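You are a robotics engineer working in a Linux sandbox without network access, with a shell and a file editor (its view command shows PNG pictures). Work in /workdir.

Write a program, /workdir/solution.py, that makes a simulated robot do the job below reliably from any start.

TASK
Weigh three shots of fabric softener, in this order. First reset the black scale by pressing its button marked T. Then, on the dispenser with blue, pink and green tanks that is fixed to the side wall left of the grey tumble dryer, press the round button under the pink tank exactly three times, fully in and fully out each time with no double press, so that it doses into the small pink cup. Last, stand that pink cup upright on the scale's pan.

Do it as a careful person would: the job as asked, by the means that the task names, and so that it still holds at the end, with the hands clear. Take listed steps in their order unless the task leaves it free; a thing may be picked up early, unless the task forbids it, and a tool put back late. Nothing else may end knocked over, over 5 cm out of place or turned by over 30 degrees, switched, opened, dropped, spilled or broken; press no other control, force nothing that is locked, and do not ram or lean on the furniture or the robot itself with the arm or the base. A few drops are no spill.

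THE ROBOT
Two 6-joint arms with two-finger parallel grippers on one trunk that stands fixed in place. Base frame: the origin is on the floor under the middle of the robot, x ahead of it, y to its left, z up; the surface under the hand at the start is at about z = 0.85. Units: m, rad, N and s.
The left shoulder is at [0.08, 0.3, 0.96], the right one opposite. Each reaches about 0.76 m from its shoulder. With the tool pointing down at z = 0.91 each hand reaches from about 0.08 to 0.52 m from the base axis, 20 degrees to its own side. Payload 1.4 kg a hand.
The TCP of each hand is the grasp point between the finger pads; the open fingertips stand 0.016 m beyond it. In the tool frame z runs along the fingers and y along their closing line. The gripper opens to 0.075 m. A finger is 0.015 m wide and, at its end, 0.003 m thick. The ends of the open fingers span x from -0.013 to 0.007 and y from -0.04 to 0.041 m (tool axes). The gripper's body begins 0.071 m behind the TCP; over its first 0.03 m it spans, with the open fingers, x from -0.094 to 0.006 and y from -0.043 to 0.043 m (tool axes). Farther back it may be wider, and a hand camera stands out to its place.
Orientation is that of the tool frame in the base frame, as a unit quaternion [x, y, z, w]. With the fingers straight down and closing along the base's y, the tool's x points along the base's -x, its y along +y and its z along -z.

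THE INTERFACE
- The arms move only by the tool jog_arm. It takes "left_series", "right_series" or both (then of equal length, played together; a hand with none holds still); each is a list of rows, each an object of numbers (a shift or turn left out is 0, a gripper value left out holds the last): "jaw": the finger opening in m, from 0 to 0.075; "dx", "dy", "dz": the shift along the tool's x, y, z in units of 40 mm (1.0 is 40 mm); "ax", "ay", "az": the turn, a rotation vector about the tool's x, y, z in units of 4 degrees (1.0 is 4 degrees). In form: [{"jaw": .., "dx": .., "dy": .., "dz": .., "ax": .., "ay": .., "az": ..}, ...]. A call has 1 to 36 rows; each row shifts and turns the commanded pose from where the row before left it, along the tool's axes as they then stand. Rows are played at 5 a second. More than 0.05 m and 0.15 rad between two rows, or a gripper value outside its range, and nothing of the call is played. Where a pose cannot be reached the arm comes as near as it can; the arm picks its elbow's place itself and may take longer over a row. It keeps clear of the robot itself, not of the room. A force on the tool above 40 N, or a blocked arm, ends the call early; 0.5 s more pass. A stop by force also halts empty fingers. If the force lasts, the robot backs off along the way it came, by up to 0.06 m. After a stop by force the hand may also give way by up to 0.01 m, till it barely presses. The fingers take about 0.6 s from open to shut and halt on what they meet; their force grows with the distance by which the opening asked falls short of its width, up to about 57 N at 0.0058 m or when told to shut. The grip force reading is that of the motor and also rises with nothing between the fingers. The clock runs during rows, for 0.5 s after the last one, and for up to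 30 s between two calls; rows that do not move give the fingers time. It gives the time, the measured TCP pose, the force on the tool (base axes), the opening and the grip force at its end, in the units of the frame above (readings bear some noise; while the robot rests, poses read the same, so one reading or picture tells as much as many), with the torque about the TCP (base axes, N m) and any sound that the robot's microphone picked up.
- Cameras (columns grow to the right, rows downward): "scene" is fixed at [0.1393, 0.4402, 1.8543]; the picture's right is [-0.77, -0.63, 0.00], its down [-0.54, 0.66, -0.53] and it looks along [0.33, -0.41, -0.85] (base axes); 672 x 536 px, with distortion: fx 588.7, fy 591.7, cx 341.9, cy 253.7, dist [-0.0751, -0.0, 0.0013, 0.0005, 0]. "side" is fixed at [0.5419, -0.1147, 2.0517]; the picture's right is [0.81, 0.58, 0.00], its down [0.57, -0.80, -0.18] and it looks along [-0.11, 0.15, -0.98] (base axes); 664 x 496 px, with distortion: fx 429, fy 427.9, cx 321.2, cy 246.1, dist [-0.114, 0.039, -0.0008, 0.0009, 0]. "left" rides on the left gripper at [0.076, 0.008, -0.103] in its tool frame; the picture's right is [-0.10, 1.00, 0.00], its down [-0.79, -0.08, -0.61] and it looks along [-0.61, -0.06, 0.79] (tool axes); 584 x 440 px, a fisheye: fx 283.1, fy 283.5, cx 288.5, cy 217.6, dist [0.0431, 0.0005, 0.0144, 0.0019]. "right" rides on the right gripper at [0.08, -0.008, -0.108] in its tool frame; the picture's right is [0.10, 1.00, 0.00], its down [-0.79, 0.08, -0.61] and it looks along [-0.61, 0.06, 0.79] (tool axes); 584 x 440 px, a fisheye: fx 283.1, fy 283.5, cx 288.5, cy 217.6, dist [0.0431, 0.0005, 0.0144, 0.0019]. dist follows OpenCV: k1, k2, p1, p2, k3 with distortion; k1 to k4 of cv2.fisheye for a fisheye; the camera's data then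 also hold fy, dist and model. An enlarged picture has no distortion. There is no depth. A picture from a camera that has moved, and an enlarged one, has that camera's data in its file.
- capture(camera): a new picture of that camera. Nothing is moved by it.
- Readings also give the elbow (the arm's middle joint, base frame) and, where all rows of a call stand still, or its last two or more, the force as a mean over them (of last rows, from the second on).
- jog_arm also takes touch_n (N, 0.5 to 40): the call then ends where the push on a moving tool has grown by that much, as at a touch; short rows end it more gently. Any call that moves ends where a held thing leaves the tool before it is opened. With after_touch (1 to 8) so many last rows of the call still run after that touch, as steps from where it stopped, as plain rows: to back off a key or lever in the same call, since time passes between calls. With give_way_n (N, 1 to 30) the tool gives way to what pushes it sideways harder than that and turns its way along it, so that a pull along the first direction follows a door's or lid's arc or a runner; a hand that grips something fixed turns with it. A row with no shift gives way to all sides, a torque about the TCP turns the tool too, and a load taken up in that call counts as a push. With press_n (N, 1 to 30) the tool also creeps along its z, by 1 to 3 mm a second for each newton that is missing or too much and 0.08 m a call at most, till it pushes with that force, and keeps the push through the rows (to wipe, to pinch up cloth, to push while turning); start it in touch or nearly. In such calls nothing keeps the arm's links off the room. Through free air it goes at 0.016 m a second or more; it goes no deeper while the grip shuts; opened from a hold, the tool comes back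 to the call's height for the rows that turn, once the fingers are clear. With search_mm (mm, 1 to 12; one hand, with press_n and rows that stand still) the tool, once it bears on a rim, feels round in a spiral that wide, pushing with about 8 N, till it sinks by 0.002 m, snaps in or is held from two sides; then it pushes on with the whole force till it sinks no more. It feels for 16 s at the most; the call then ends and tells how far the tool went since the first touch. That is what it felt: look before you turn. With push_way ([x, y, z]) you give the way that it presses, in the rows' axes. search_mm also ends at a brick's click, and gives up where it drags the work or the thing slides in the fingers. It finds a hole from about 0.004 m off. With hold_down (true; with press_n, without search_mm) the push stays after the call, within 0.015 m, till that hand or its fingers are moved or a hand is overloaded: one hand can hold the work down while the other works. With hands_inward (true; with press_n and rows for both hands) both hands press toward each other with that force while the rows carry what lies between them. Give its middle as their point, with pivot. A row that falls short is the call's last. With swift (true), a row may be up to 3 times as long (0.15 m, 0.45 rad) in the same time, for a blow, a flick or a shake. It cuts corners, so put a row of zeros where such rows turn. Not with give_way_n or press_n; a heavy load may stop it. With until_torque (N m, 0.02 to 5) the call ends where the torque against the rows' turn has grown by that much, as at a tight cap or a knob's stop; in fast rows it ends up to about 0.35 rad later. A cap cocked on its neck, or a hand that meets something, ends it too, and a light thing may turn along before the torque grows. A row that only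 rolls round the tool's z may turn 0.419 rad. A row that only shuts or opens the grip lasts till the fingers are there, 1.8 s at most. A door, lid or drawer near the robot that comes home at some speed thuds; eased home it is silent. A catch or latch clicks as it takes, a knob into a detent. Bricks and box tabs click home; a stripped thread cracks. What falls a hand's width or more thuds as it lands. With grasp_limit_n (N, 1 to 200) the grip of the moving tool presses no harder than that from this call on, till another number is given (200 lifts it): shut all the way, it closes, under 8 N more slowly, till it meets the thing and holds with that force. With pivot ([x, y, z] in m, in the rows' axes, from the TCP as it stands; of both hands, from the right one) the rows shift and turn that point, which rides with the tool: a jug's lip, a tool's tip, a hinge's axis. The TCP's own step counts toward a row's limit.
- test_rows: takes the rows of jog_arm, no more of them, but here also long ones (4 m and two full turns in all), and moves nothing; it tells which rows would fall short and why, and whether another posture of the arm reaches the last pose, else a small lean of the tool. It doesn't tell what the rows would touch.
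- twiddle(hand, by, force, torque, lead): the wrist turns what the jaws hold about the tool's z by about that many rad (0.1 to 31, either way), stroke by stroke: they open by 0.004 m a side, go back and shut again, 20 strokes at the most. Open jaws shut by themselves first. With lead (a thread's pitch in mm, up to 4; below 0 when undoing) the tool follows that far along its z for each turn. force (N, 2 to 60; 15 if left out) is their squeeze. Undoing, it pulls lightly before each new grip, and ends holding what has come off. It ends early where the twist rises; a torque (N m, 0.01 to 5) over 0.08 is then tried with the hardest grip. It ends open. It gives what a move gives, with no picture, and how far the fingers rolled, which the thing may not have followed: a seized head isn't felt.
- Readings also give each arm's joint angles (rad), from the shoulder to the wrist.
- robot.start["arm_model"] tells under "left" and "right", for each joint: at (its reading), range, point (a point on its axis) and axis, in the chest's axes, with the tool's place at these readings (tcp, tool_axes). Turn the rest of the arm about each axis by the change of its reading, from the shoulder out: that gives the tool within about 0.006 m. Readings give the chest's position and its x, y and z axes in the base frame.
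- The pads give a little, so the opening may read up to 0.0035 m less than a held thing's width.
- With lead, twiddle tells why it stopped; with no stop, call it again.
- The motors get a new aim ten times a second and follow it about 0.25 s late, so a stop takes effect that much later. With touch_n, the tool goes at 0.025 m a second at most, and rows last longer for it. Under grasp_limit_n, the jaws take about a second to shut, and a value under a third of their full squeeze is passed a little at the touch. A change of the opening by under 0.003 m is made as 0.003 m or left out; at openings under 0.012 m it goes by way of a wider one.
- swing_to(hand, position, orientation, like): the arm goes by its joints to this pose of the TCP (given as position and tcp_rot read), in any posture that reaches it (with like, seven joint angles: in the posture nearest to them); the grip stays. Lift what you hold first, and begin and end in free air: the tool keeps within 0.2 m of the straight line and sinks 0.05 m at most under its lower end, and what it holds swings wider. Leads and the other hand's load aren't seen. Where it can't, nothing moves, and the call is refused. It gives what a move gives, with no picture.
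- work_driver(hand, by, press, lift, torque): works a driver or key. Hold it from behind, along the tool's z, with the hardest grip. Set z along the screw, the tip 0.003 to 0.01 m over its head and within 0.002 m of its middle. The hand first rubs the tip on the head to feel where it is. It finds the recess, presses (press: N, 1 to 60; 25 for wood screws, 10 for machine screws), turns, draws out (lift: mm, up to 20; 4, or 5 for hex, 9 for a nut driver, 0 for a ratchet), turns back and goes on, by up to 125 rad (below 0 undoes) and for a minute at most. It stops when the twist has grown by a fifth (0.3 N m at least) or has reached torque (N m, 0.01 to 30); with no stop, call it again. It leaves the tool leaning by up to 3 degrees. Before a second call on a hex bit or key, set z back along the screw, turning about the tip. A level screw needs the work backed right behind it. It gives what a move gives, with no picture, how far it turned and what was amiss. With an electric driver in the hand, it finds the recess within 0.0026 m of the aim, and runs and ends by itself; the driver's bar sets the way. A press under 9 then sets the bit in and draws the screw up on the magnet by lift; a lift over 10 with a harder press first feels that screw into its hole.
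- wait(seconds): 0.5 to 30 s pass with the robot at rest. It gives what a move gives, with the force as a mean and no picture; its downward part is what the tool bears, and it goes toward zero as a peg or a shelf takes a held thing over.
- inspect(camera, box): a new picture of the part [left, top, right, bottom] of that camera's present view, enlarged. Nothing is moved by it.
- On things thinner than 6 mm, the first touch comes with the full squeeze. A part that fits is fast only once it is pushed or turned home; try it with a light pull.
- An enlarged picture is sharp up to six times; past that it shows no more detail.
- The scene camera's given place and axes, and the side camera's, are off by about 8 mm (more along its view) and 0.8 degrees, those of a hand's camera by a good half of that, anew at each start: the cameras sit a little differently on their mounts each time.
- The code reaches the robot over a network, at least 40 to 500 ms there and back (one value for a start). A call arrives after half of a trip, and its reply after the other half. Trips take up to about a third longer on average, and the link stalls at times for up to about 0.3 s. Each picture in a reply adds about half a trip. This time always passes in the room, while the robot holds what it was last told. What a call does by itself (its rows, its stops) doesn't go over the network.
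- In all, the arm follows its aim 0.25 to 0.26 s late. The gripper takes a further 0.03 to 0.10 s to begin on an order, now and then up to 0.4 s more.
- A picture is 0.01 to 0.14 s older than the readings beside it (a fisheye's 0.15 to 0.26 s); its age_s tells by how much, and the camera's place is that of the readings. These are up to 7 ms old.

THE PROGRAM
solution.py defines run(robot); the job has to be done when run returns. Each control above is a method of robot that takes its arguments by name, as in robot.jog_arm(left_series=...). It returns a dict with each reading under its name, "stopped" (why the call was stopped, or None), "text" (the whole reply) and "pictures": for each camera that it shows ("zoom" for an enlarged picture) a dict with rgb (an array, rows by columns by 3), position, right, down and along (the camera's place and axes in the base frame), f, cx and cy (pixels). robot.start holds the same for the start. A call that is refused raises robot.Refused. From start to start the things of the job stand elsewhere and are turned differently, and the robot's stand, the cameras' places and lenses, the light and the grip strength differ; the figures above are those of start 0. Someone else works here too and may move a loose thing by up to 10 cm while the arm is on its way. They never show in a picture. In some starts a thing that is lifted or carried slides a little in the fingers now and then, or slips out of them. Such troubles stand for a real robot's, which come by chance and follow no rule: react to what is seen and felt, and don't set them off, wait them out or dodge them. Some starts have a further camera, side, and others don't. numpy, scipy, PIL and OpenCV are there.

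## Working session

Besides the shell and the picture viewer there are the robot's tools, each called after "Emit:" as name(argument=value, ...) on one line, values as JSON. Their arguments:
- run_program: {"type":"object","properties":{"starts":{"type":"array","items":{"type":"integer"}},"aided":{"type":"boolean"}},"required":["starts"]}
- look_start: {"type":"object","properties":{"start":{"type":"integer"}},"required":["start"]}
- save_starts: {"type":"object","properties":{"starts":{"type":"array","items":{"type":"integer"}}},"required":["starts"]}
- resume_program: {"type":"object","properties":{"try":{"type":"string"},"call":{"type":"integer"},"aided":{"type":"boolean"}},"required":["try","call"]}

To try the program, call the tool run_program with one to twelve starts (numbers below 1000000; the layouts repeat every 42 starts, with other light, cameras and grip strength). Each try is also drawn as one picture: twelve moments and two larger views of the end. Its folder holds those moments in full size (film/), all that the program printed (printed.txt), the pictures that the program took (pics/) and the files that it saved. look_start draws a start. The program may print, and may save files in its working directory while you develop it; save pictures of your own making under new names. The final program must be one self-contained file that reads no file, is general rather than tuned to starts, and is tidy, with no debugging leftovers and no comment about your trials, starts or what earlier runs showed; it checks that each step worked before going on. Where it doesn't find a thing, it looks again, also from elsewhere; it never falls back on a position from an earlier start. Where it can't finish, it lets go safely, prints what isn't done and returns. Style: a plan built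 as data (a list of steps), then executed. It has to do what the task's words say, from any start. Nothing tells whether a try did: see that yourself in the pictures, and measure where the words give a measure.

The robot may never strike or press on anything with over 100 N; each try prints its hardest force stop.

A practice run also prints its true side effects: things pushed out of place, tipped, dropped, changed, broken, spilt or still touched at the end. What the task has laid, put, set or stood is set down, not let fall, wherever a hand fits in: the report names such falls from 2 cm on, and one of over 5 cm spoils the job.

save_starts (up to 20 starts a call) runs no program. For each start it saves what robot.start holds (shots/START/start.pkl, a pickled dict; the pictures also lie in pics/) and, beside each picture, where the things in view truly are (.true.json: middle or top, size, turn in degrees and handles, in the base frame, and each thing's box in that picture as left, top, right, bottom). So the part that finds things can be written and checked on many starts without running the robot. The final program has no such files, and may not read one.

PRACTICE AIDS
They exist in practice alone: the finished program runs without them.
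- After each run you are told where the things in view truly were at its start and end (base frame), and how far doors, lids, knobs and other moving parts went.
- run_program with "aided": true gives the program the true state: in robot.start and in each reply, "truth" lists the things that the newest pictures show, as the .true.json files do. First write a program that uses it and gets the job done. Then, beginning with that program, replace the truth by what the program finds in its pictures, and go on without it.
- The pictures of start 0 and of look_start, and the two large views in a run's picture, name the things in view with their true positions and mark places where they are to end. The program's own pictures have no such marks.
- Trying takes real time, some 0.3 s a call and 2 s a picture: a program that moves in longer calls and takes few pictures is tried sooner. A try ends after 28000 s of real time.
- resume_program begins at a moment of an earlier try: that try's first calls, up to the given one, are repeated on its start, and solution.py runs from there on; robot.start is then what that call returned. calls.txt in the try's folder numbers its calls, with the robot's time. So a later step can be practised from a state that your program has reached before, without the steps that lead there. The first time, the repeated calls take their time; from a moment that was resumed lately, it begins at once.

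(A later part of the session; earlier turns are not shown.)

View /workdir/my/a.png

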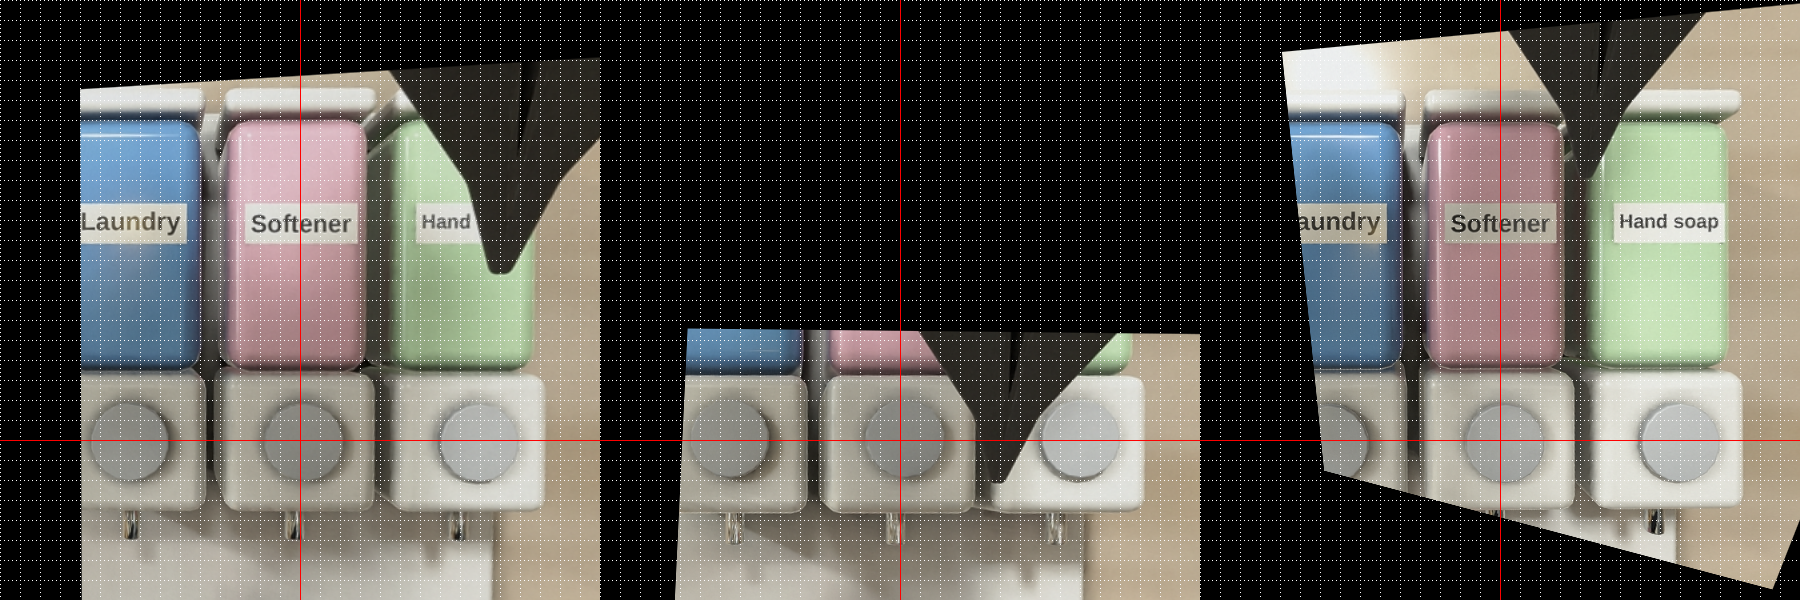

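```bash
cd /workdir; ls; cat base.py cam.py kin.py; cat e3.py
```

```text
base.py
cam.py
e1.py
e2.py
e3.py
e4.py
kin.py
mont.py
my
ov.py
pics
runs
sheet.py
shots
solution.py
start0
t1.py
t2.py
t3.py
import numpy as np, cv2, pickle, time
from scipy.spatial.transform import Rotation as Rot
np.set_printoptions(precision=4,suppress=True,linewidth=160)
UP=np.array([0,0,1.])
def toolR(yaw,pitch,roll=0):
    yaw,pitch,roll=np.radians([yaw,pitch,roll])
    z=np.array([np.cos(yaw)*np.cos(pitch),np.sin(yaw)*np.cos(pitch),-np.sin(pitch)])
    y=np.array([-np.sin(yaw),np.cos(yaw),0]);x=np.cross(y,z)
    return np.c_[x,y,z]@Rot.from_rotvec([0,0,roll]).as_matrix()
LOG=[]
def keep(tag,r):
    LOG.append((tag,r)); pickle.dump(LOG,open('log.pkl','wb'))
class Hand:
    def __init__(s,robot,name):
        s.robot=robot;s.name=name;s.read(robot.start);s.cp,s.cR=s.p.copy(),s.R.copy()
    def read(s,r):
        s.r=r;n=s.name
        s.p=np.array(r[n+'_position']);s.R=Rot.from_quat(r[n+'_tcp_rot']).as_matrix();s.f=np.array(r[n+'_wrist_force'])
    def rows(s,p,R,step=0.03,turn=0.12,jaw=None):
        rv=Rot.from_matrix(s.cR.T@R).as_rotvec()
        n=int(max(1,np.ceil(np.linalg.norm(p-s.cp)/step),np.ceil(np.linalg.norm(rv)/turn)))
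        out=[];Rk=s.cR
        for k in range(n):
            d=Rk.T@(p-s.cp)/n/0.04;a=np.degrees(rv/n)/4
            row=dict(zip(('dx','dy','dz','ax','ay','az'),map(float,np.r_[d,a])))
            if jaw is not None: row['jaw']=jaw
            out.append(row);Rk=Rk@Rot.from_rotvec(rv/n).as_matrix()
        s.cp,s.cR=np.array(p,float),R
        return out
    def jog(s,rows,tag='',**kw):
        r=s.robot.jog_arm(**{s.name+'_series':rows},**kw);s.read(r);keep(tag,r)
        print(tag,'t',r['clock'],'p',s.p,'cmd-p',(s.cp-s.p)*1000,'rot',np.degrees(Rot.from_matrix(s.R.T@s.cR).as_rotvec()),'f',s.f,'gap',r[s.name+'_finger_gap'],'stop',r['stopped'],list(r['pictures']))
        return r
    def go(s,p,R=None,tag='',step=0.03,jaw=None,**kw):
        return s.jog(s.rows(p,s.cR if R is None else R,step,jaw=jaw),tag,**kw)
def things(r): return {t['name']:t for t in r['truth']}
U=np.array([1,-1,0])/2**.5;V=np.array([1,1,0])/2**.5
def now(r,name):
    t=things(r).get(name); return None if t is None else t['now']
def extra(r):
    return [l for l in r['text'].split('\n') if not l.startswith(('clock','left_','right_','chest','right joints','left joints'))]
import numpy as np, cv2
class Cam:
    def __init__(s,pic):
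        s.rgb=pic['rgb'];s.c=np.array(pic['position'],float)
        M=np.array([pic['right'],pic['down'],pic['along']],float).T
        u,_,vt=np.linalg.svd(M);s.R=u@vt
        s.f=np.array([pic['f'],pic.get('fy',pic['f'])]);s.o=np.array([pic['cx'],pic['cy']])
        s.model=pic.get('model','pinhole');s.k=np.array(pic.get('dist',np.zeros(5)),float)
    def pix(s,q):
        q=np.asarray(q,float)
        if s.model=='fisheye':
            r=np.hypot(q[...,0],q[...,1])+1e-12;t=np.arctan2(r,q[...,2]);t2=t*t
            d=t*(1+t2*(s.k[0]+t2*(s.k[1]+t2*(s.k[2]+t2*s.k[3]))))
            return q[...,:2]*(d/r)[...,None]*s.f+s.o
        z=np.maximum(q[...,2],1e-6);x=q[...,0]/z;y=q[...,1]/z;r2=np.minimum(x*x+y*y,2.0)
        k1,k2,p1,p2,k3=s.k;g=1+r2*(k1+r2*(k2+r2*k3))
        return np.stack([x*g+2*p1*x*y+p2*(r2+2*x*x),y*g+p1*(r2+2*y*y)+2*p2*x*y],-1)*s.f+s.o
    def project(s,P): return s.pix((np.asarray(P,float)-s.c)@s.R)
    def local(s,uv):
        uv=np.asarray(uv,float);m=(uv-s.o)/s.f
        if s.model=='fisheye':
            d=np.hypot(m[...,0],m[...,1])+1e-12;t=d.copy()
            for _ in range(15):
                t2=t*t;t=0.5*t+0.5*d/(1+t2*(s.k[0]+t2*(s.k[1]+t2*(s.k[2]+t2*s.k[3]))))
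            return np.concatenate([m*(np.sin(t)/d)[...,None],np.cos(t)[...,None]],-1)
        q=np.concatenate([m,np.ones(m.shape[:-1]+(1,))],-1)
        for _ in range(10): q[...,:2]+=(uv-s.pix(q))/s.f
        return q/np.linalg.norm(q,axis=-1,keepdims=True)
    def ray(s,uv): return s.local(uv)@s.R.T
import numpy as np
from scipy.spatial.transform import Rotation as Rot
from scipy.optimize import least_squares
class Arm:
    def __init__(s,start,hand):
        m=start['arm_model'][hand]
        s.c=np.array(start['chest position']); 
        s.at=np.array(m['at']); s.rng=np.array(m['range']); s.pt=np.array(m['point'])+s.c; s.ax=np.array(m['axis'])
        s.tcp=np.array(m['tcp'])+s.c; s.R=Rot.from_matrix(np.array(m['tool_axes']).T).as_matrix()
        s.free=[0,1,3,4,5,6]
    def fk(s,q,allp=False):
        R=np.eye(3);t=np.zeros(3);P=[]
        for i in s.free:
            P.append(R@s.pt[i]+t)
            r=Rot.from_rotvec(s.ax[i]/np.linalg.norm(s.ax[i])*(q[i]-s.at[i])).as_matrix()
            t=t+R@(s.pt[i]-r@s.pt[i]);R=R@r
        if allp: return R@s.tcp+t,R@s.R,P
        return R@s.tcp+t,R@s.R
    def ik(s,p,R,q0=None):
        q=np.array(s.at if q0 is None else q0,float)
        lo,hi=s.rng[s.free,0],s.rng[s.free,1]
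        def res(x):
            q[s.free]=x;a,B=s.fk(q)
            return np.r_[a-p,0.2*Rot.from_matrix(B@R.T).as_rotvec()]
        r=least_squares(res,np.clip(q[s.free],lo+1e-3,hi-1e-3),bounds=(lo,hi))
        q[s.free]=r.x
        return q.copy(),np.linalg.norm(r.fun),np.min(np.minimum(r.x-lo,hi-r.x))
def toolR(yaw,pitch,roll=0):
    yaw,pitch,roll=np.radians([yaw,pitch,roll])
    z=np.array([np.cos(yaw)*np.cos(pitch),np.sin(yaw)*np.cos(pitch),-np.sin(pitch)])
    y=np.array([-np.sin(yaw),np.cos(yaw),0]);x=np.cross(y,z)
    return np.c_[x,y,z]@Rot.from_rotvec([0,0,roll]).as_matrix()
def settle(H,p,R=None,tag='',n=2,**kw):
    H.go(p,R,tag,**kw)
    for _ in range(n):
        e=p-H.p
        if np.linalg.norm(e)<0.002:break
        H.go(H.cp+e,tag=tag+'+')
def cap(robot,c,tag=None):
    r=robot.capture(camera=c);keep(tag or 'cap'+c,r);return r
def zoom(robot,c,P,half,tag):
    from_=LOG[-1][1]['pictures'][c];uv=Cam(from_).project(P)
    h,w=from_['rgb'].shape[:2];u=int(np.clip(uv[0],half,w-half));v=int(np.clip(uv[1],half,h-half))
    r=robot.inspect(camera=c,box=[u-half,v-half,u+half,v+half]);keep(tag,r);return r
def run(robot):
    T=things(robot.start)
    b=np.array(T['softener dispenser button']['handles'][0]);t=np.array(T['powder scale tare button']['handles'][0])
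    L=Hand(robot,'left');R=Hand(robot,'right')
    R.go(R.p+UP*0.1,tag='Rup',jaw=0.0)
    Rt=toolR(9,60)
    tip=Rt@np.array([0.005,0,0.016])
    R.go(t-tip+np.array([0,0,0.03]),Rt,'Rnear')
    for k in range(20):
        r=R.go(R.cp-UP*0.004,tag='T%d'%k);print('    now',now(r,'powder scale tare button'),extra(r))
        if 'click' in r['text']:break
    r=R.go(R.cp-UP*0.005,tag='T+');print('    now',now(r,'powder scale tare button'),extra(r))
    r=R.go(t-tip+np.array([0,0,0.05]),tag='Tup');print('    now',now(r,'powder scale tare button'),extra(r))
    R.go(np.array([0.35,-0.45,1.02]),toolR(-25,50),tag='away',jaw=0.075)
    L.go(np.array([0.30,0.25,1.0]),toolR(0,60),'Lup',jaw=0.0)
    L.go(b-V*0.15,toolR(25,15),'Lview')
    L.go(b-V*0.03,toolR(40,5),'Lview3')
    home=L.cp.copy()
    for n in range(3):
        for k in range(14):
            r=L.go(L.cp+V*0.005,tag='B%d'%k);print('    now',now(r,'softener dispenser button'),extra(r))
            if 'click' in r['text']:break
        r=L.go(L.cp+V*0.008,tag='B+');print('    now',now(r,'softener dispenser button'),extra(r))
        r=L.go(home,tag='Bout');print('    now',now(r,'softener dispenser button'),extra(r))
    L.go(b-V*0.12,toolR(30,15),'Lback',jaw=0.075)
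    c=np.array(things(cap(robot,'scene'))['softener cup']['centre'])
    Rg=toolR(30,10);d=toolR(30,0)[:,2]
    L.go(c-d*0.10+UP*0.08,toolR(30,20),'Lcupview');cap(robot,'left');zoom(robot,'left',c,60,'zcup')
    settle(L,c-d*0.07+UP*0.005,Rg,'Lpre');cap(robot,'left')
    settle(L,c+UP*0.005,Rg,'Lin',step=0.015);cap(robot,'left')
    r=L.jog([{'jaw':0.0}],'Lclose',grasp_limit_n=12);print(extra(r),r['left_gripper_force']);cap(robot,'left');cap(robot,'scene');zoom(robot,'scene',c,70,'zs')
    L.go(L.cp+UP*0.02,tag='Llift',step=0.01);cap(robot,'left')
    L.go(L.cp-d*0.12,tag='Lout',step=0.015);print(things(cap(robot,'side'))['softener cup']);cap(robot,'left')
    pan=np.array(T['powder scale pan']['top'])
    st=pan-U*0.12-V*0.17;st[2]=0.885
    yaw=np.degrees(np.arctan2(st[1]-0.3,st[0]-0.06))
    L.go(np.array([0.48,0.05,1.02]),toolR(-25,10),'Lmid',step=0.02)
    settle(L,st+UP*0.04,toolR(yaw,10),'Lover',step=0.02);print(things(cap(robot,'side'))['softener cup']);cap(robot,'left');cap(robot,'right')
    for k in range(14):
        r=L.go(L.cp-UP*0.004,tag='D%d'%k);print('   ',things(r).get('softener cup'),extra(r))
    cap(robot,'left');cap(robot,'right')
    L.jog([{'jaw':0.075}],'Lopen')
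    d=toolR(yaw,0)[:,2]
    L.go(L.p-d*0.10+UP*0.01,tag='Lout',step=0.015);cap(robot,'left')
    L.go(np.array([0.40,0.15,1.0]),toolR(-20,20),'Lpark')
    c=np.array(things(cap(robot,'side'))['softener cup']['centre'])
    yaw=np.degrees(np.arctan2(c[1]+0.3,c[0]-0.06));Rg=toolR(yaw,40)
    R.go(c-Rg[:,2]*0.08+UP*0.07,toolR(yaw,55),'Rview');cap(robot,'right');zoom(robot,'right',c,60,'zcup')
    settle(R,c+UP*0.008-Rg[:,2]*0.07,Rg,'Rpre');cap(robot,'right')
    settle(R,c+UP*0.008,Rg,'Rin',step=0.015);cap(robot,'right')
    r=R.jog([{'jaw':0.0}],'Rclose',grasp_limit_n=12);print(extra(r),r['right_gripper_force']);cap(robot,'right');cap(robot,'left')
    R.go(R.cp+UP*0.07,tag='Rlift',step=0.015);cap(robot,'right');cap(robot,'left')
    yaw=np.degrees(np.arctan2(pan[1]+0.3,pan[0]-0.06));Rg=toolR(yaw,40)
    settle(R,pan+UP*0.07,Rg,'Rover',step=0.02);cap(robot,'right');print(things(cap(robot,'side'))['softener cup'])
    for k in range(12):
        r=R.go(R.cp-UP*0.004,tag='D%d'%k);print('   ',things(r).get('softener cup'),extra(r))
    cap(robot,'right')
    R.jog([{'jaw':0.075}],'Ropen')
    R.go(R.p-Rg[:,2]*0.10,tag='Rout',step=0.015)
    R.go(R.cp+np.array([-0.08,0,0.05]),toolR(yaw,60),tag='Rout');cap(robot,'right');zoom(robot,'right',pan-U*0.06,80,'zend')
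```

```bash
cd /workdir; cat mont.py sheet.py ov.py; cat e4.py; ls runs runs/005_start0 shots/3 shots/3/pics; cat shots/3/pics/*scene.true.json | head -150
```

```text
import pickle, json, sys, numpy as np, cv2, glob, os
def load(s): return pickle.load(open(f'shots/{s}/start.pkl','rb'))
def truth(s):
    T={}
    for f in glob.glob(f'shots/{s}/pics/*.true.json'):
        for t in json.load(open(f))['things']: T.setdefault(t['name'],t)
    return T
def montage(ims,cols,w,h,name,labels=None):
    rows=(len(ims)+cols-1)//cols
    M=np.zeros((rows*h,cols*w,3),np.uint8)
    for i,im in enumerate(ims):
        s=min(w/im.shape[1],h/im.shape[0])
        r=cv2.resize(im,None,fx=s,fy=s,interpolation=cv2.INTER_AREA if s<1 else cv2.INTER_CUBIC)[:h,:w].copy()
        if labels: cv2.putText(r,str(labels[i]),(4,18),0,0.6,(255,255,0),2)
        M[(i//cols)*h:(i//cols)*h+r.shape[0],(i%cols)*w:(i%cols)*w+r.shape[1]]=r
    cv2.imwrite(name,M[...,::-1])
if __name__=='__main__':
    os.makedirs('my',exist_ok=True)
    for k in range(0,32,12):
        ss=list(range(k,min(k+12,32)))
        montage([load(s)['pictures']['scene']['rgb'] for s in ss],4,480,384,f'my/scene{k}.png',ss)
    for s in range(32):
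        S=load(s);T=truth(s)
        g=lambda n,k='centre':T[n][k] if n in T else None
        print(s,'side' in S['pictures'],'btn',g('softener dispenser button'),g('softener dispenser button','axis'),'cup',g('softener cup'),'scale',g('powder scale'),g('powder scale','yaw'),'T',g('powder scale tare button'),'pc',g('powder cup'))
    for s in range(32):
        S=load(s);p=S['pictures']['scene']
        print(s,S['left_position'],S['right_position'],S['chest position'],p['position'],p['along'],p['f'],p['rgb'].shape,S['pictures']['left']['rgb'].shape,S['pictures']['left']['f'],S['pictures']['left']['model'])
import sys,pickle,numpy as np,cv2
from mont import montage
L=pickle.load(open(sys.argv[1]+'/log.pkl','rb'))
ims=[];lab=[];prev=''
for i,(tag,r) in enumerate(L):
    for n,p in r['pictures'].items():
        ims.append(p['rgb']);lab.append(f'{i} {prev} {n}')
    if not r['pictures']:prev=tag
for k in range(0,len(ims),12):
    montage(ims[k:k+12],4,490,370,f'my/sheet{k//12}.png',lab[k:k+12])
print(len(ims))
import sys,pickle,numpy as np,cv2
from cam import *; from mont import montage
L=pickle.load(open(sys.argv[1]+'/log.pkl','rb'))
ims=[];lab=[]
for tag,r in L:
    for n,p in r['pictures'].items():
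        C=Cam(p);im=cv2.resize(p['rgb'],None,fx=1.6,fy=1.6,interpolation=cv2.INTER_CUBIC)
        for t in r.get('truth',[]):
            if 'button' in t['name'] or 'cup' in t['name'] or 'pan' in t['name']:
                P=t['handles'][0] if 'handles' in t else t.get('centre',t.get('top'))
                uv=(C.project(P)+.5)*1.6
                if np.all(np.abs(uv)<3000):cv2.drawMarker(im,tuple(int(x) for x in uv),(255,0,0),0,8,1)
        ims.append(im);lab.append(tag)
if len(sys.argv)>2:
    k=[int(x) for x in sys.argv[2:]];ims=[ims[i] for i in k];lab=[lab[i] for i in k]
montage(ims,2,934,704,'my/ov.png',lab)
def cap(robot,c,tag=None):
    r=robot.capture(camera=c);keep(tag or 'cap'+c,r);return r
def zb(robot,c,box,tag):
    r=robot.inspect(camera=c,box=box);keep(tag,r);return r
def run(robot):
    T=things(robot.start)
    b=np.array(T['softener dispenser button']['handles'][0]);t=np.array(T['powder scale tare button']['handles'][0])
    L=Hand(robot,'left');R=Hand(robot,'right')
    R.go(R.p+UP*0.1,tag='Rup')
    R.go(t+np.array([-0.02,-0.04,0.17]),toolR(5,68),'Rview');R.jog([{}]);cap(robot,'right');zb(robot,'right',[140,0,400,260],'zscale')
    R.go(t+np.array([-0.0,-0.02,0.09]),toolR(5,68),'Rview');R.jog([{}]);cap(robot,'right');zb(robot,'right',[240,0,420,180],'zT')
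    R.go(np.array([0.45,-0.25,1.1]),toolR(0,20),'Rwall');R.jog([{}]);cap(robot,'right');zb(robot,'right',[70,140,330,400],'zf');zb(robot,'right',[250,140,510,400],'zf');
    R.jog([{'jaw':0.03},{},{}]);cap(robot,'right');zb(robot,'right',[160,140,420,400],'zf')
    R.jog([{'jaw':0.0},{},{}]);cap(robot,'right');zb(robot,'right',[160,140,420,400],'zf')
    L.go(np.array([0.30,0.2,1.05]),toolR(-20,50),'Lup')
    L.go(b-V*0.2+UP*0.1,toolR(25,25),'Lview',jaw=0.0);L.jog([{}]);cap(robot,'left');zb(robot,'left',[170,0,430,260],'zd')
    L.go(b-V*0.12+UP*0.02,toolR(30,30),'Lview');L.jog([{}]);cap(robot,'left');zb(robot,'left',[170,0,430,260],'zd')
    L.go(b-V*0.1+UP*0.14,toolR(30,15),'Lview');L.jog([{}]);cap(robot,'left');zb(robot,'left',[170,0,430,260],'zd')
    L.go(b-V*0.12+U*0.15,toolR(-25,10),'Lside',jaw=0.075)
    R.go(L.p+np.array([-0.1,-0.22,0.02]),toolR(60,35),'Rlook',jaw=0.075);R.jog([{}]);cap(robot,'right');zb(robot,'right',[170,20,430,280],'zh')
runs:
003_start0
004_start0
005_start0
006_start1

runs/005_start0:
calls.txt
film
film.png
log.pkl
pics
printed.txt
solution.py

shots/3:
pics
start.pkl

shots/3/pics:
000_left.json
000_left.png
000_left.true.json
000_right.json
000_right.png
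000_right.true.json
000_scene.json
000_scene.png
000_scene.true.json
000_side.json
000_side.png
000_side.true.json
{"time_s": 0.0, "things": [{"name": "powder scale tare button", "centre": [0.544, -0.226, 0.869], "handles": [[0.544, -0.226, 0.871]], "moves": "slides", "axis": [0.0, 0.0, -1.0], "now": -0.0, "shut_open": [0.0, 0.002], "box": [376, 389, 384, 397]}, {"name": "softener dispenser button", "centre": [0.558, 0.303, 1.172], "handles": [[0.556, 0.302, 1.172]], "moves": "slides", "axis": [0.71, 0.71, 0.0], "now": -0.0, "shut_open": [0.0, 0.005], "box": [378, 131, 390, 145]}, {"name": "softener cup", "centre": [0.571, 0.317, 1.03], "size": [0.06, 0.057, 0.06], "yaw": -135.0, "tilt": 0, "foot_top_z": [1.0, 1.06], "box": [376, 168, 398, 197]}, {"name": "powder scale pan", "top": [0.656, -0.26, 0.868], "size": [0.146, 0.14], "yaw": -135.0}, {"name": "tumble dryer program dial", "centre": [0.403, -0.255, 0.776], "handles": [[0.402, -0.254, 0.776]], "moves": "turns", "axis": [0.71, -0.71, 0.0], "pivot": [0.411, -0.262, 0.776], "now": 0.0, "shut_open": [0.0, 315.0]}, {"name": "tumble dryer power button", "centre": [0.3, -0.37, 0.76], "handles": [[0.298, -0.369, 0.76]], "moves": "slides", "axis": [0.71, -0.71, 0.0], "now": -0.0, "shut_open": [0.0, 0.002]}, {"name": "powder scale", "centre": [0.643, -0.247, 0.859], "size": [0.17, 0.22, 0.018], "yaw": -135.0, "tilt": 0, "foot_top_z": [0.85, 0.868], "box": [366, 351, 494, 468]}, {"name": "tumble dryer water tank", "centre": [0.592, -0.184, 0.768], "handles": [[0.525, -0.115, 0.751]], "moves": "slides", "axis": [-0.71, 0.71, 0.0], "now": 0.0, "shut_open": [0.0, 0.2]}, {"name": "tumble dryer start button", "centre": [0.225, -0.445, 0.76], "handles": [[0.224, -0.443, 0.76]], "moves": "slides", "axis": [0.71, -0.71, 0.0], "now":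 -0.0, "shut_open": [0.0, 0.002]}, {"name": "powder cup", "centre": [0.665, -0.467, 0.88], "size": [0.088, 0.084, 0.06], "yaw": -135.0, "tilt": 0, "foot_top_z": [0.85, 0.91], "box": [431, 481, 486, 542]}, {"name": "dehumidifier button", "centre": [0.233, 0.403, 0.563], "handles": [[0.233, 0.403, 0.565]], "moves": "slides", "axis": [0.0, 0.0, -1.0], "now": -0.0, "shut_open": [0.0, 0.003], "box": [279, 278, 287, 284]}, {"name": "detergent dispenser button", "centre": [0.498, 0.363, 1.172], "handles": [[0.496, 0.362, 1.172]], "moves": "slides", "axis": [0.71, 0.71, 0.0], "now": -0.0, "shut_open": [0.0, 0.005], "box": [354, 120, 366, 134]}, {"name": "dehumidifier plug", "centre": [0.331, 0.642, 0.7], "size": [0.036, 0.04, 0.043], "yaw": -45.0, "tilt": 90, "foot_top_z": [0.68, 0.72]}, {"name": "soap dispenser button", "centre": [0.618, 0.243, 1.172], "handles": [[0.616, 0.241, 1.172]], "moves": "slides", "axis": [0.71, 0.71, 0.0], "now": -0.0, "shut_open": [0.0, 0.005], "box": [403, 142, 417, 158]}, {"name": "hand vacuum", "centre": [0.722, -0.579, 0.926], "size": [0.381, 0.104, 0.154], "yaw": -135.0, "tilt": 1, "foot_top_z": [0.846, 1.006], "handles": [[0.635, -0.666, 0.988]], "box": [487, 493, 562, 552]}, {"name": "washing machine soap drawer", "centre": [0.164, -0.652, 0.77], "handles": [[0.093, -0.574, 0.751]], "moves": "slides", "axis": [-0.71, 0.71, 0.0], "now": 0.0, "shut_open": [0.0, 0.2]}]}
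```

```bash
cd /workdir; python3 sheet.py runs/005_start0; cp my/sheet0.png my/a0.png; cp my/sheet1.png my/a1.png; cp my/sheet2.png my/a2.png 2>/dev/null; python3 sheet.py runs/006_start1; ls my; python3 mont.py | cut -c1-260 | head -70
```

```text
31
19
a.png
a0.png
a1.png
a2.png
b.png
det.png
f.png
ov.png
scene0.png
scene12.png
scene24.png
sheet0.png
sheet1.png
sheet2.png
side0.png
side16.png
0 True btn [0.558, 0.303, 1.172] [0.71, 0.71, 0.0] cup [0.571, 0.317, 1.03] scale [0.643, -0.247, 0.859] -135.0 T [0.544, -0.226, 0.869] pc [0.665, -0.467, 0.88]
1 True btn [0.558, 0.303, 1.172] [0.71, 0.71, 0.0] cup [0.571, 0.317, 1.03] scale [0.643, -0.247, 0.859] -135.0 T [0.544, -0.226, 0.869] pc [0.665, -0.467, 0.88]
2 True btn [0.558, 0.303, 1.172] [0.71, 0.71, 0.0] cup [0.571, 0.317, 1.03] scale [0.643, -0.247, 0.859] -135.0 T [0.544, -0.226, 0.869] pc [0.665, -0.467, 0.88]
3 True btn [0.558, 0.303, 1.172] [0.71, 0.71, 0.0] cup [0.571, 0.317, 1.03] scale [0.643, -0.247, 0.859] -135.0 T [0.544, -0.226, 0.869] pc [0.665, -0.467, 0.88]
4 True btn [0.558, 0.303, 1.172] [0.71, 0.71, 0.0] cup [0.571, 0.317, 1.03] scale [0.643, -0.247, 0.859] -135.0 T [0.544, -0.226, 0.869] pc [0.665, -0.467, 0.88]
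5 True btn [0.558, 0.303, 1.172] [0.71, 0.71, 0.0] cup [0.571, 0.317, 1.03] scale [0.643, -0.247, 0.859] -135.0 T [0.544, -0.226, 0.869] pc [0.665, -0.467, 0.88]
6 True btn [0.558, 0.303, 1.172] [0.71, 0.71, 0.0] cup [0.571, 0.317, 1.03] scale [0.643, -0.247, 0.859] -135.0 T [0.544, -0.226, 0.869] pc [0.665, -0.467, 0.88]
7 True btn [0.558, 0.303, 1.172] [0.71, 0.71, 0.0] cup [0.571, 0.317, 1.03] scale [0.643, -0.247, 0.859] -135.0 T [0.544, -0.226, 0.869] pc [0.665, -0.467, 0.88]
8 True btn [0.558, 0.303, 1.172] [0.71, 0.71, 0.0] cup [0.571, 0.317, 1.03] scale [0.643, -0.247, 0.859] -135.0 T [0.544, -0.226, 0.869] pc [0.665, -0.467, 0.88]
9 True btn [0.558, 0.303, 1.172] [0.71, 0.71, 0.0] cup [0.571, 0.317, 1.03] scale [0.643, -0.247, 0.859] -135.0 T [0.544, -0.226, 0.869] pc [0.665, -0.467, 0.88]
10 True btn [0.558, 0.303, 1.172] [0.71, 0.71, 0.0] cup [0.571, 0.317, 1.03] scale [0.643, -0.247, 0.859] -135.0 T [0.544, -0.226, 0.869] pc [0.665, -0.467, 0.88]
11 True btn [0.558, 0.303, 1.172] [0.71, 0.71, 0.0] cup [0.571, 0.317, 1.03] scale [0.643, -0.247, 0.859] -135.0 T [0.544, -0.226, 0.869] pc [0.665, -0.467, 0.88]
12 True btn [0.558, 0.303, 1.172] [0.71, 0.71, 0.0] cup [0.571, 0.317, 1.03] scale [0.643, -0.247, 0.859] -135.0 T [0.544, -0.226, 0.869] pc [0.665, -0.467, 0.88]
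13 True btn [0.558, 0.303, 1.172] [0.71, 0.71, 0.0] cup [0.571, 0.317, 1.03] scale [0.643, -0.247, 0.859] -135.0 T [0.544, -0.226, 0.869] pc [0.665, -0.467, 0.88]
14 True btn [0.558, 0.303, 1.172] [0.71, 0.71, 0.0] cup [0.571, 0.317, 1.03] scale [0.643, -0.247, 0.859] -135.0 T [0.544, -0.226, 0.869] pc [0.665, -0.467, 0.88]
15 True btn [0.593, 0.409, 1.172] [0.71, 0.71, 0.0] cup [0.607, 0.423, 1.03] scale [0.679, -0.141, 0.859] -135.0 T [0.579, -0.12, 0.869] pc [0.7, -0.361, 0.88]
16 True btn [0.558, 0.303, 1.172] [0.71, 0.71, 0.0] cup [0.571, 0.317, 1.03] scale [0.643, -0.247, 0.859] -135.0 T [0.544, -0.226, 0.869] pc [0.665, -0.467, 0.88]
17 True btn [0.558, 0.303, 1.172] [0.71, 0.71, 0.0] cup [0.571, 0.317, 1.03] scale [0.643, -0.247, 0.859] -135.0 T [0.544, -0.226, 0.869] pc [0.665, -0.467, 0.88]
18 True btn [0.558, 0.303, 1.172] [0.71, 0.71, 0.0] cup [0.571, 0.317, 1.03] scale [0.643, -0.247, 0.859] -135.0 T [0.544, -0.226, 0.869] pc [0.665, -0.467, 0.88]
19 True btn [0.593, 0.339, 1.172] [0.71, 0.71, 0.0] cup [0.607, 0.352, 1.03] scale [0.679, -0.212, 0.859] -135.0 T [0.579, -0.19, 0.869] pc [0.7, -0.431, 0.88]
20 True btn [0.558, 0.303, 1.172] [0.71, 0.71, 0.0] cup [0.571, 0.317, 1.03] scale [0.643, -0.247, 0.859] -135.0 T [0.544, -0.226, 0.869] pc [0.665, -0.467, 0.88]
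21 True btn [0.523, 0.268, 1.172] [0.71, 0.71, 0.0] cup [0.536, 0.281, 1.03] scale [0.608, -0.283, 0.859] -135.0 T [0.508, -0.261, 0.869] pc [0.629, -0.502, 0.88]
22 True btn [0.558, 0.303, 1.172] [0.71, 0.71, 0.0] cup [0.571, 0.317, 1.03] scale [0.643, -0.247, 0.859] -135.0 T [0.544, -0.226, 0.869] pc [0.665, -0.467, 0.88]
23 True btn [0.558, 0.303, 1.172] [0.71, 0.71, 0.0] cup [0.571, 0.317, 1.03] scale [0.643, -0.247, 0.859] -135.0 T [0.544, -0.226, 0.869] pc [0.665, -0.467, 0.88]
24 True btn [0.558, 0.303, 1.172] [0.71, 0.71, 0.0] cup [0.571, 0.317, 1.03] scale [0.643, -0.247, 0.859] -135.0 T [0.544, -0.226, 0.869] pc [0.665, -0.467, 0.88]
25 True btn [0.558, 0.303, 1.172] [0.71, 0.71, 0.0] cup [0.571, 0.317, 1.03] scale [0.643, -0.247, 0.859] -135.0 T [0.544, -0.226, 0.869] pc [0.665, -0.467, 0.88]
26 True btn [0.523, 0.268, 1.172] [0.71, 0.71, 0.0] cup [0.536, 0.281, 1.03] scale [0.608, -0.283, 0.859] -135.0 T [0.508, -0.261, 0.869] pc [0.629, -0.502, 0.88]
27 True btn [0.558, 0.303, 1.172] [0.71, 0.71, 0.0] cup [0.571, 0.317, 1.03] scale [0.643, -0.247, 0.859] -135.0 T [0.544, -0.226, 0.869] pc [0.665, -0.467, 0.88]
28 True btn [0.558, 0.303, 1.172] [0.71, 0.71, 0.0] cup [0.571, 0.317, 1.03] scale [0.643, -0.247, 0.859] -135.0 T [0.544, -0.226, 0.869] pc [0.665, -0.467, 0.88]
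29 True btn [0.558, 0.303, 1.172] [0.71, 0.71, 0.0] cup [0.571, 0.317, 1.03] scale [0.643, -0.247, 0.859] -135.0 T [0.544, -0.226, 0.869] pc [0.665, -0.467, 0.88]
30 True btn [0.558, 0.303, 1.172] [0.71, 0.71, 0.0] cup [0.571, 0.317, 1.03] scale [0.643, -0.247, 0.859] -135.0 T [0.544, -0.226, 0.869] pc [0.665, -0.467, 0.88]
31 True btn [0.487, 0.233, 1.172] [0.71, 0.71, 0.0] cup [0.501, 0.246, 1.03] scale [0.573, -0.318, 0.859] -135.0 T [0.473, -0.296, 0.869] pc [0.594, -0.537, 0.88]
0 [0.3056, 0.3005, 0.8846] [0.394, -0.2998, 0.8849] [-0.0, -0.0001, 0.9598] [0.1393 0.4402 1.8543] [ 0.334  -0.4071 -0.8501] 588.7 (536, 672, 3) (440, 584, 3) 283.1 fisheye
1 [0.3067, 0.3015, 0.8852] [0.3984, -0.2974, 0.8844] [-0.0002, -0.0, 0.9601] [-0.1514  0.8317  1.8266] [ 0.4717 -0.6147 -0.6322] 690.5 (536, 672, 3) (440, 584, 3) 283.1 fisheye
2 [0.3061, 0.3007, 0.8847] [0.3974, -0.301, 0.8843] [-0.0001, -0.0, 0.9599] [0.1804 0.6116 1.7339] [ 0.3203 -0.6343 -0.7036] 690.5 (536, 672, 3) (440, 584, 3) 283.1 fisheye
3 [0.3063, 0.2997, 0.8846] [0.3971, -0.2976, 0.8843] [0.0001, 0.0001, 0.9601] [ 0.4829 -0.7328  1.7   ] [-0.0171  0.7561 -0.6543] 456.6 (536, 672, 3) (440, 584, 3) 283.1 fisheye
4 [0.305, 0.3013, 0.8845] [0.397, -0.3027, 0.8843] [-0.0, -0.0, 0.9599] [0.1386 0.4869 1.8227] [ 0.3332 -0.4534 -0.8267] 587.5 (536, 672, 3) (440, 584, 3) 283.1 fisheye
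5 [0.3021, 0.3022, 0.8912] [0.3973, -0.3011, 0.8844] [-0.0, -0.0001, 0.9598] [ 0.7694 -0.4651  1.8901] [-0.3272  0.4522 -0.8297] 451.5 (536, 672, 3) (440, 584, 3) 283.1 fisheye
6 [0.3083, 0.2996, 0.8852] [0.3971, -0.2998, 0.8844] [0.0, 0.0, 0.9598] [6.0000e-04 5.6420e-01 1.6478e+00] [ 0.4942 -0.5559 -0.6684] 561.2 (536, 672, 3) (440, 584, 3) 283.1 fisheye
7 [0.3025, 0.2992, 0.8864] [0.3957, -0.3028, 0.8848] [-0.0, -0.0, 0.9601] [ 0.908  -0.3441  1.8918] [-0.4505  0.3534 -0.8199] 467.6 (536, 672, 3) (440, 584, 3) 283.1 fisheye
8 [0.3058, 0.3018, 0.8851] [0.394, -0.3024, 0.8847] [-0.0, 0.0001, 0.96] [0.0862 0.6147 1.6699] [ 0.3967 -0.5953 -0.6988] 578.6 (536, 672, 3) (440, 584, 3) 283.1 fisheye
9 [0.3051, 0.2986, 0.8843] [0.3945, -0.2973, 0.8844] [-0.0001, -0.0001, 0.9602] [0.1488 0.4896 1.8237] [ 0.3241 -0.4579 -0.8278] 588.4 (536, 672, 3) (440, 584, 3) 283.1 fisheye
10 [0.3086, 0.2995, 0.8852] [0.397, -0.3014, 0.8842] [-0.0, 0.0001, 0.96] [0.0582 0.741  2.0587] [ 0.3004 -0.5342 -0.7902] 690.5 (536, 672, 3) (440, 584, 3) 283.1 fisheye
11 [0.3072, 0.2999, 0.8852] [0.3979, -0.2969, 0.8843] [0.0001, -0.0, 0.96] [0.1623 0.492  1.8288] [ 0.31   -0.4607 -0.8316] 587.6 (536, 672, 3) (440, 584, 3) 283.1 fisheye
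12 [0.3062, 0.3008, 0.8855] [0.3978, -0.2984, 0.8845] [0.0001, -0.0001, 0.96] [-0.0877  0.5123  1.6106] [ 0.6095 -0.5013 -0.6142] 539.8 (536, 672, 3) (440, 584, 3) 283.1 fisheye
13 [0.3067, 0.2993, 0.8847] [0.3973, -0.3014, 0.8844] [0.0, 0.0, 0.9599] [0.1436 0.5882 1.737 ] [ 0.3293 -0.5581 -0.7616] 590.2 (536, 672, 3) (440, 584, 3) 283.1 fisheye
14 [0.3066, 0.3002, 0.8856] [0.3993, -0.2995, 0.8847] [-0.0, -0.0001, 0.9599] [0.1537 0.5213 1.8017] [ 0.3188 -0.4902 -0.8112] 589.8 (536, 672, 3) (440, 584, 3) 283.1 fisheye
15 [0.397, 0.2988, 0.8854] [0.399, -0.3003, 0.8848] [0.0001, -0.0001, 0.9601] [-1.0000e-03  5.3040e-01  1.7034e+00] [ 0.5619 -0.4421 -0.6991] 670.6 (536, 672, 3) (440, 584, 3) 283.1 fisheye
16 [0.3057, 0.2983, 0.8848] [0.393, -0.2999, 0.8846] [-0.0, -0.0, 0.9598] [ 0.771  -0.4923  1.8714] [-0.3266  0.4787 -0.815 ] 450.0 (536, 672, 3) (440, 584, 3) 283.1 fisheye
17 [0.3064, 0.301, 0.885] [0.3981, -0.3024, 0.8845] [0.0, -0.0001, 0.96] [0.2366 0.4546 1.8872] [ 0.2595 -0.4743 -0.8413] 690.5 (536, 672, 3) (440, 584, 3) 283.1 fisheye
18 [0.3079, 0.3023, 0.8847] [0.3981, -0.303, 0.8846] [0.0, -0.0001, 0.9599] [0.0995 0.5176 1.7751] [ 0.3738 -0.4846 -0.7908] 586.7 (536, 672, 3) (440, 584, 3) 283.1 fisheye
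19 [0.397, 0.2986, 0.8862] [0.3983, -0.2995, 0.8848] [0.0001, -0.0, 0.9599] [0.0977 0.4797 1.7856] [ 0.4361 -0.4365 -0.7869] 654.9 (536, 672, 3) (440, 584, 3) 283.1 fisheye
20 [0.306, 0.3021, 0.8847] [0.3971, -0.3014, 0.8842] [0.0001, 0.0, 0.9601] [0.101  0.4313 1.84  ] [ 0.3727 -0.3968 -0.8388] 588.3 (536, 672, 3) (440, 584, 3) 283.1 fisheye
21 [0.3068, 0.2984, 0.8844] [0.3966, -0.2975, 0.8843] [0.0002, -0.0, 0.9601] [-0.0294 -1.3202  2.0857] [ 0.2757  0.7696 -0.5759] 690.5 (536, 672, 3) (440, 584, 3) 283.1 fisheye
22 [0.3061, 0.2992, 0.8849] [0.3968, -0.2994, 0.8844] [0.0, 0.0001, 0.9601] [0.1252 0.6873 1.6017] [ 0.3717 -0.6911 -0.6199] 543.0 (536, 672, 3) (440, 584, 3) 283.1 fisheye
23 [0.3062, 0.2988, 0.8849] [0.3964, -0.2997, 0.8846] [-0.0001, -0.0, 0.9599] [0.1672 0.543  1.7903] [ 0.3049 -0.5127 -0.8026] 591.1 (536, 672, 3) (440, 584, 3) 283.1 fisheye
24 [0.306, 0.3007, 0.885] [0.3981, -0.3009, 0.8845] [0.0001, -0.0001, 0.9601] [0.0834 0.4776 1.7958] [ 0.3909 -0.4443 -0.8061] 589.4 (536, 672, 3) (440, 584, 3) 283.1 fisheye
25 [0.3085, 0.3009, 0.8849] [0.3935, -0.2975, 0.8842] [-0.0002, -0.0, 0.9601] [0.038  0.4845 1.757 ] [ 0.4386 -0.4532 -0.776 ] 598.2 (536, 672, 3) (440, 584, 3) 283.1 fisheye
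26 [0.3065, 0.3008, 0.8843] [0.3966, -0.3031, 0.8843] [-0.0001, 0.0, 0.9601] [0.0592 0.3954 1.8438] [ 0.4332 -0.449  -0.7815] 690.5 (536, 672, 3) (440, 584, 3) 283.1 fisheye
27 [0.3063, 0.3009, 0.8849] [0.3976, -0.3019, 0.8845] [-0.0001, 0.0, 0.9599] [0.1022 0.5436 1.7544] [ 0.3714 -0.5113 -0.775 ] 588.2 (536, 672, 3) (440, 584, 3) 283.1 fisheye
28 [0.3068, 0.3009, 0.8849] [0.3969, -0.2996, 0.8845] [0.0001, 0.0, 0.9601] [-0.1014  0.8067  1.8985] [ 0.4263 -0.5873 -0.688 ] 690.5 (536, 672, 3) (440, 584, 3) 283.1 fisheye
29 [0.306, 0.3011, 0.8841] [0.3978, -0.3012, 0.8839] [0.0, 0.0002, 0.96] [-0.1854  0.7113  1.9237] [ 0.4893 -0.5153 -0.7036] 690.5 (536, 672, 3) (440, 584, 3) 283.1 fisheye
30 [0.307, 0.2995, 0.8848] [0.3957, -0.3003, 0.8842] [-0.0001, -0.0001, 0.96] [0.0363 0.4716 1.7658] [ 0.4404 -0.4399 -0.7827] 599.2 (536, 672, 3) (440, 584, 3) 283.1 fisheye
31 [0.3031, 0.243, 0.8884] [0.293, -0.5673, 0.8867] [-0.0, 0.0, 0.9601] [-0.0626 -0.501   1.9225] [ 0.3926  0.4201 -0.8182] 459.9 (536, 672, 3) (440, 584, 3) 283.1 fisheye
```

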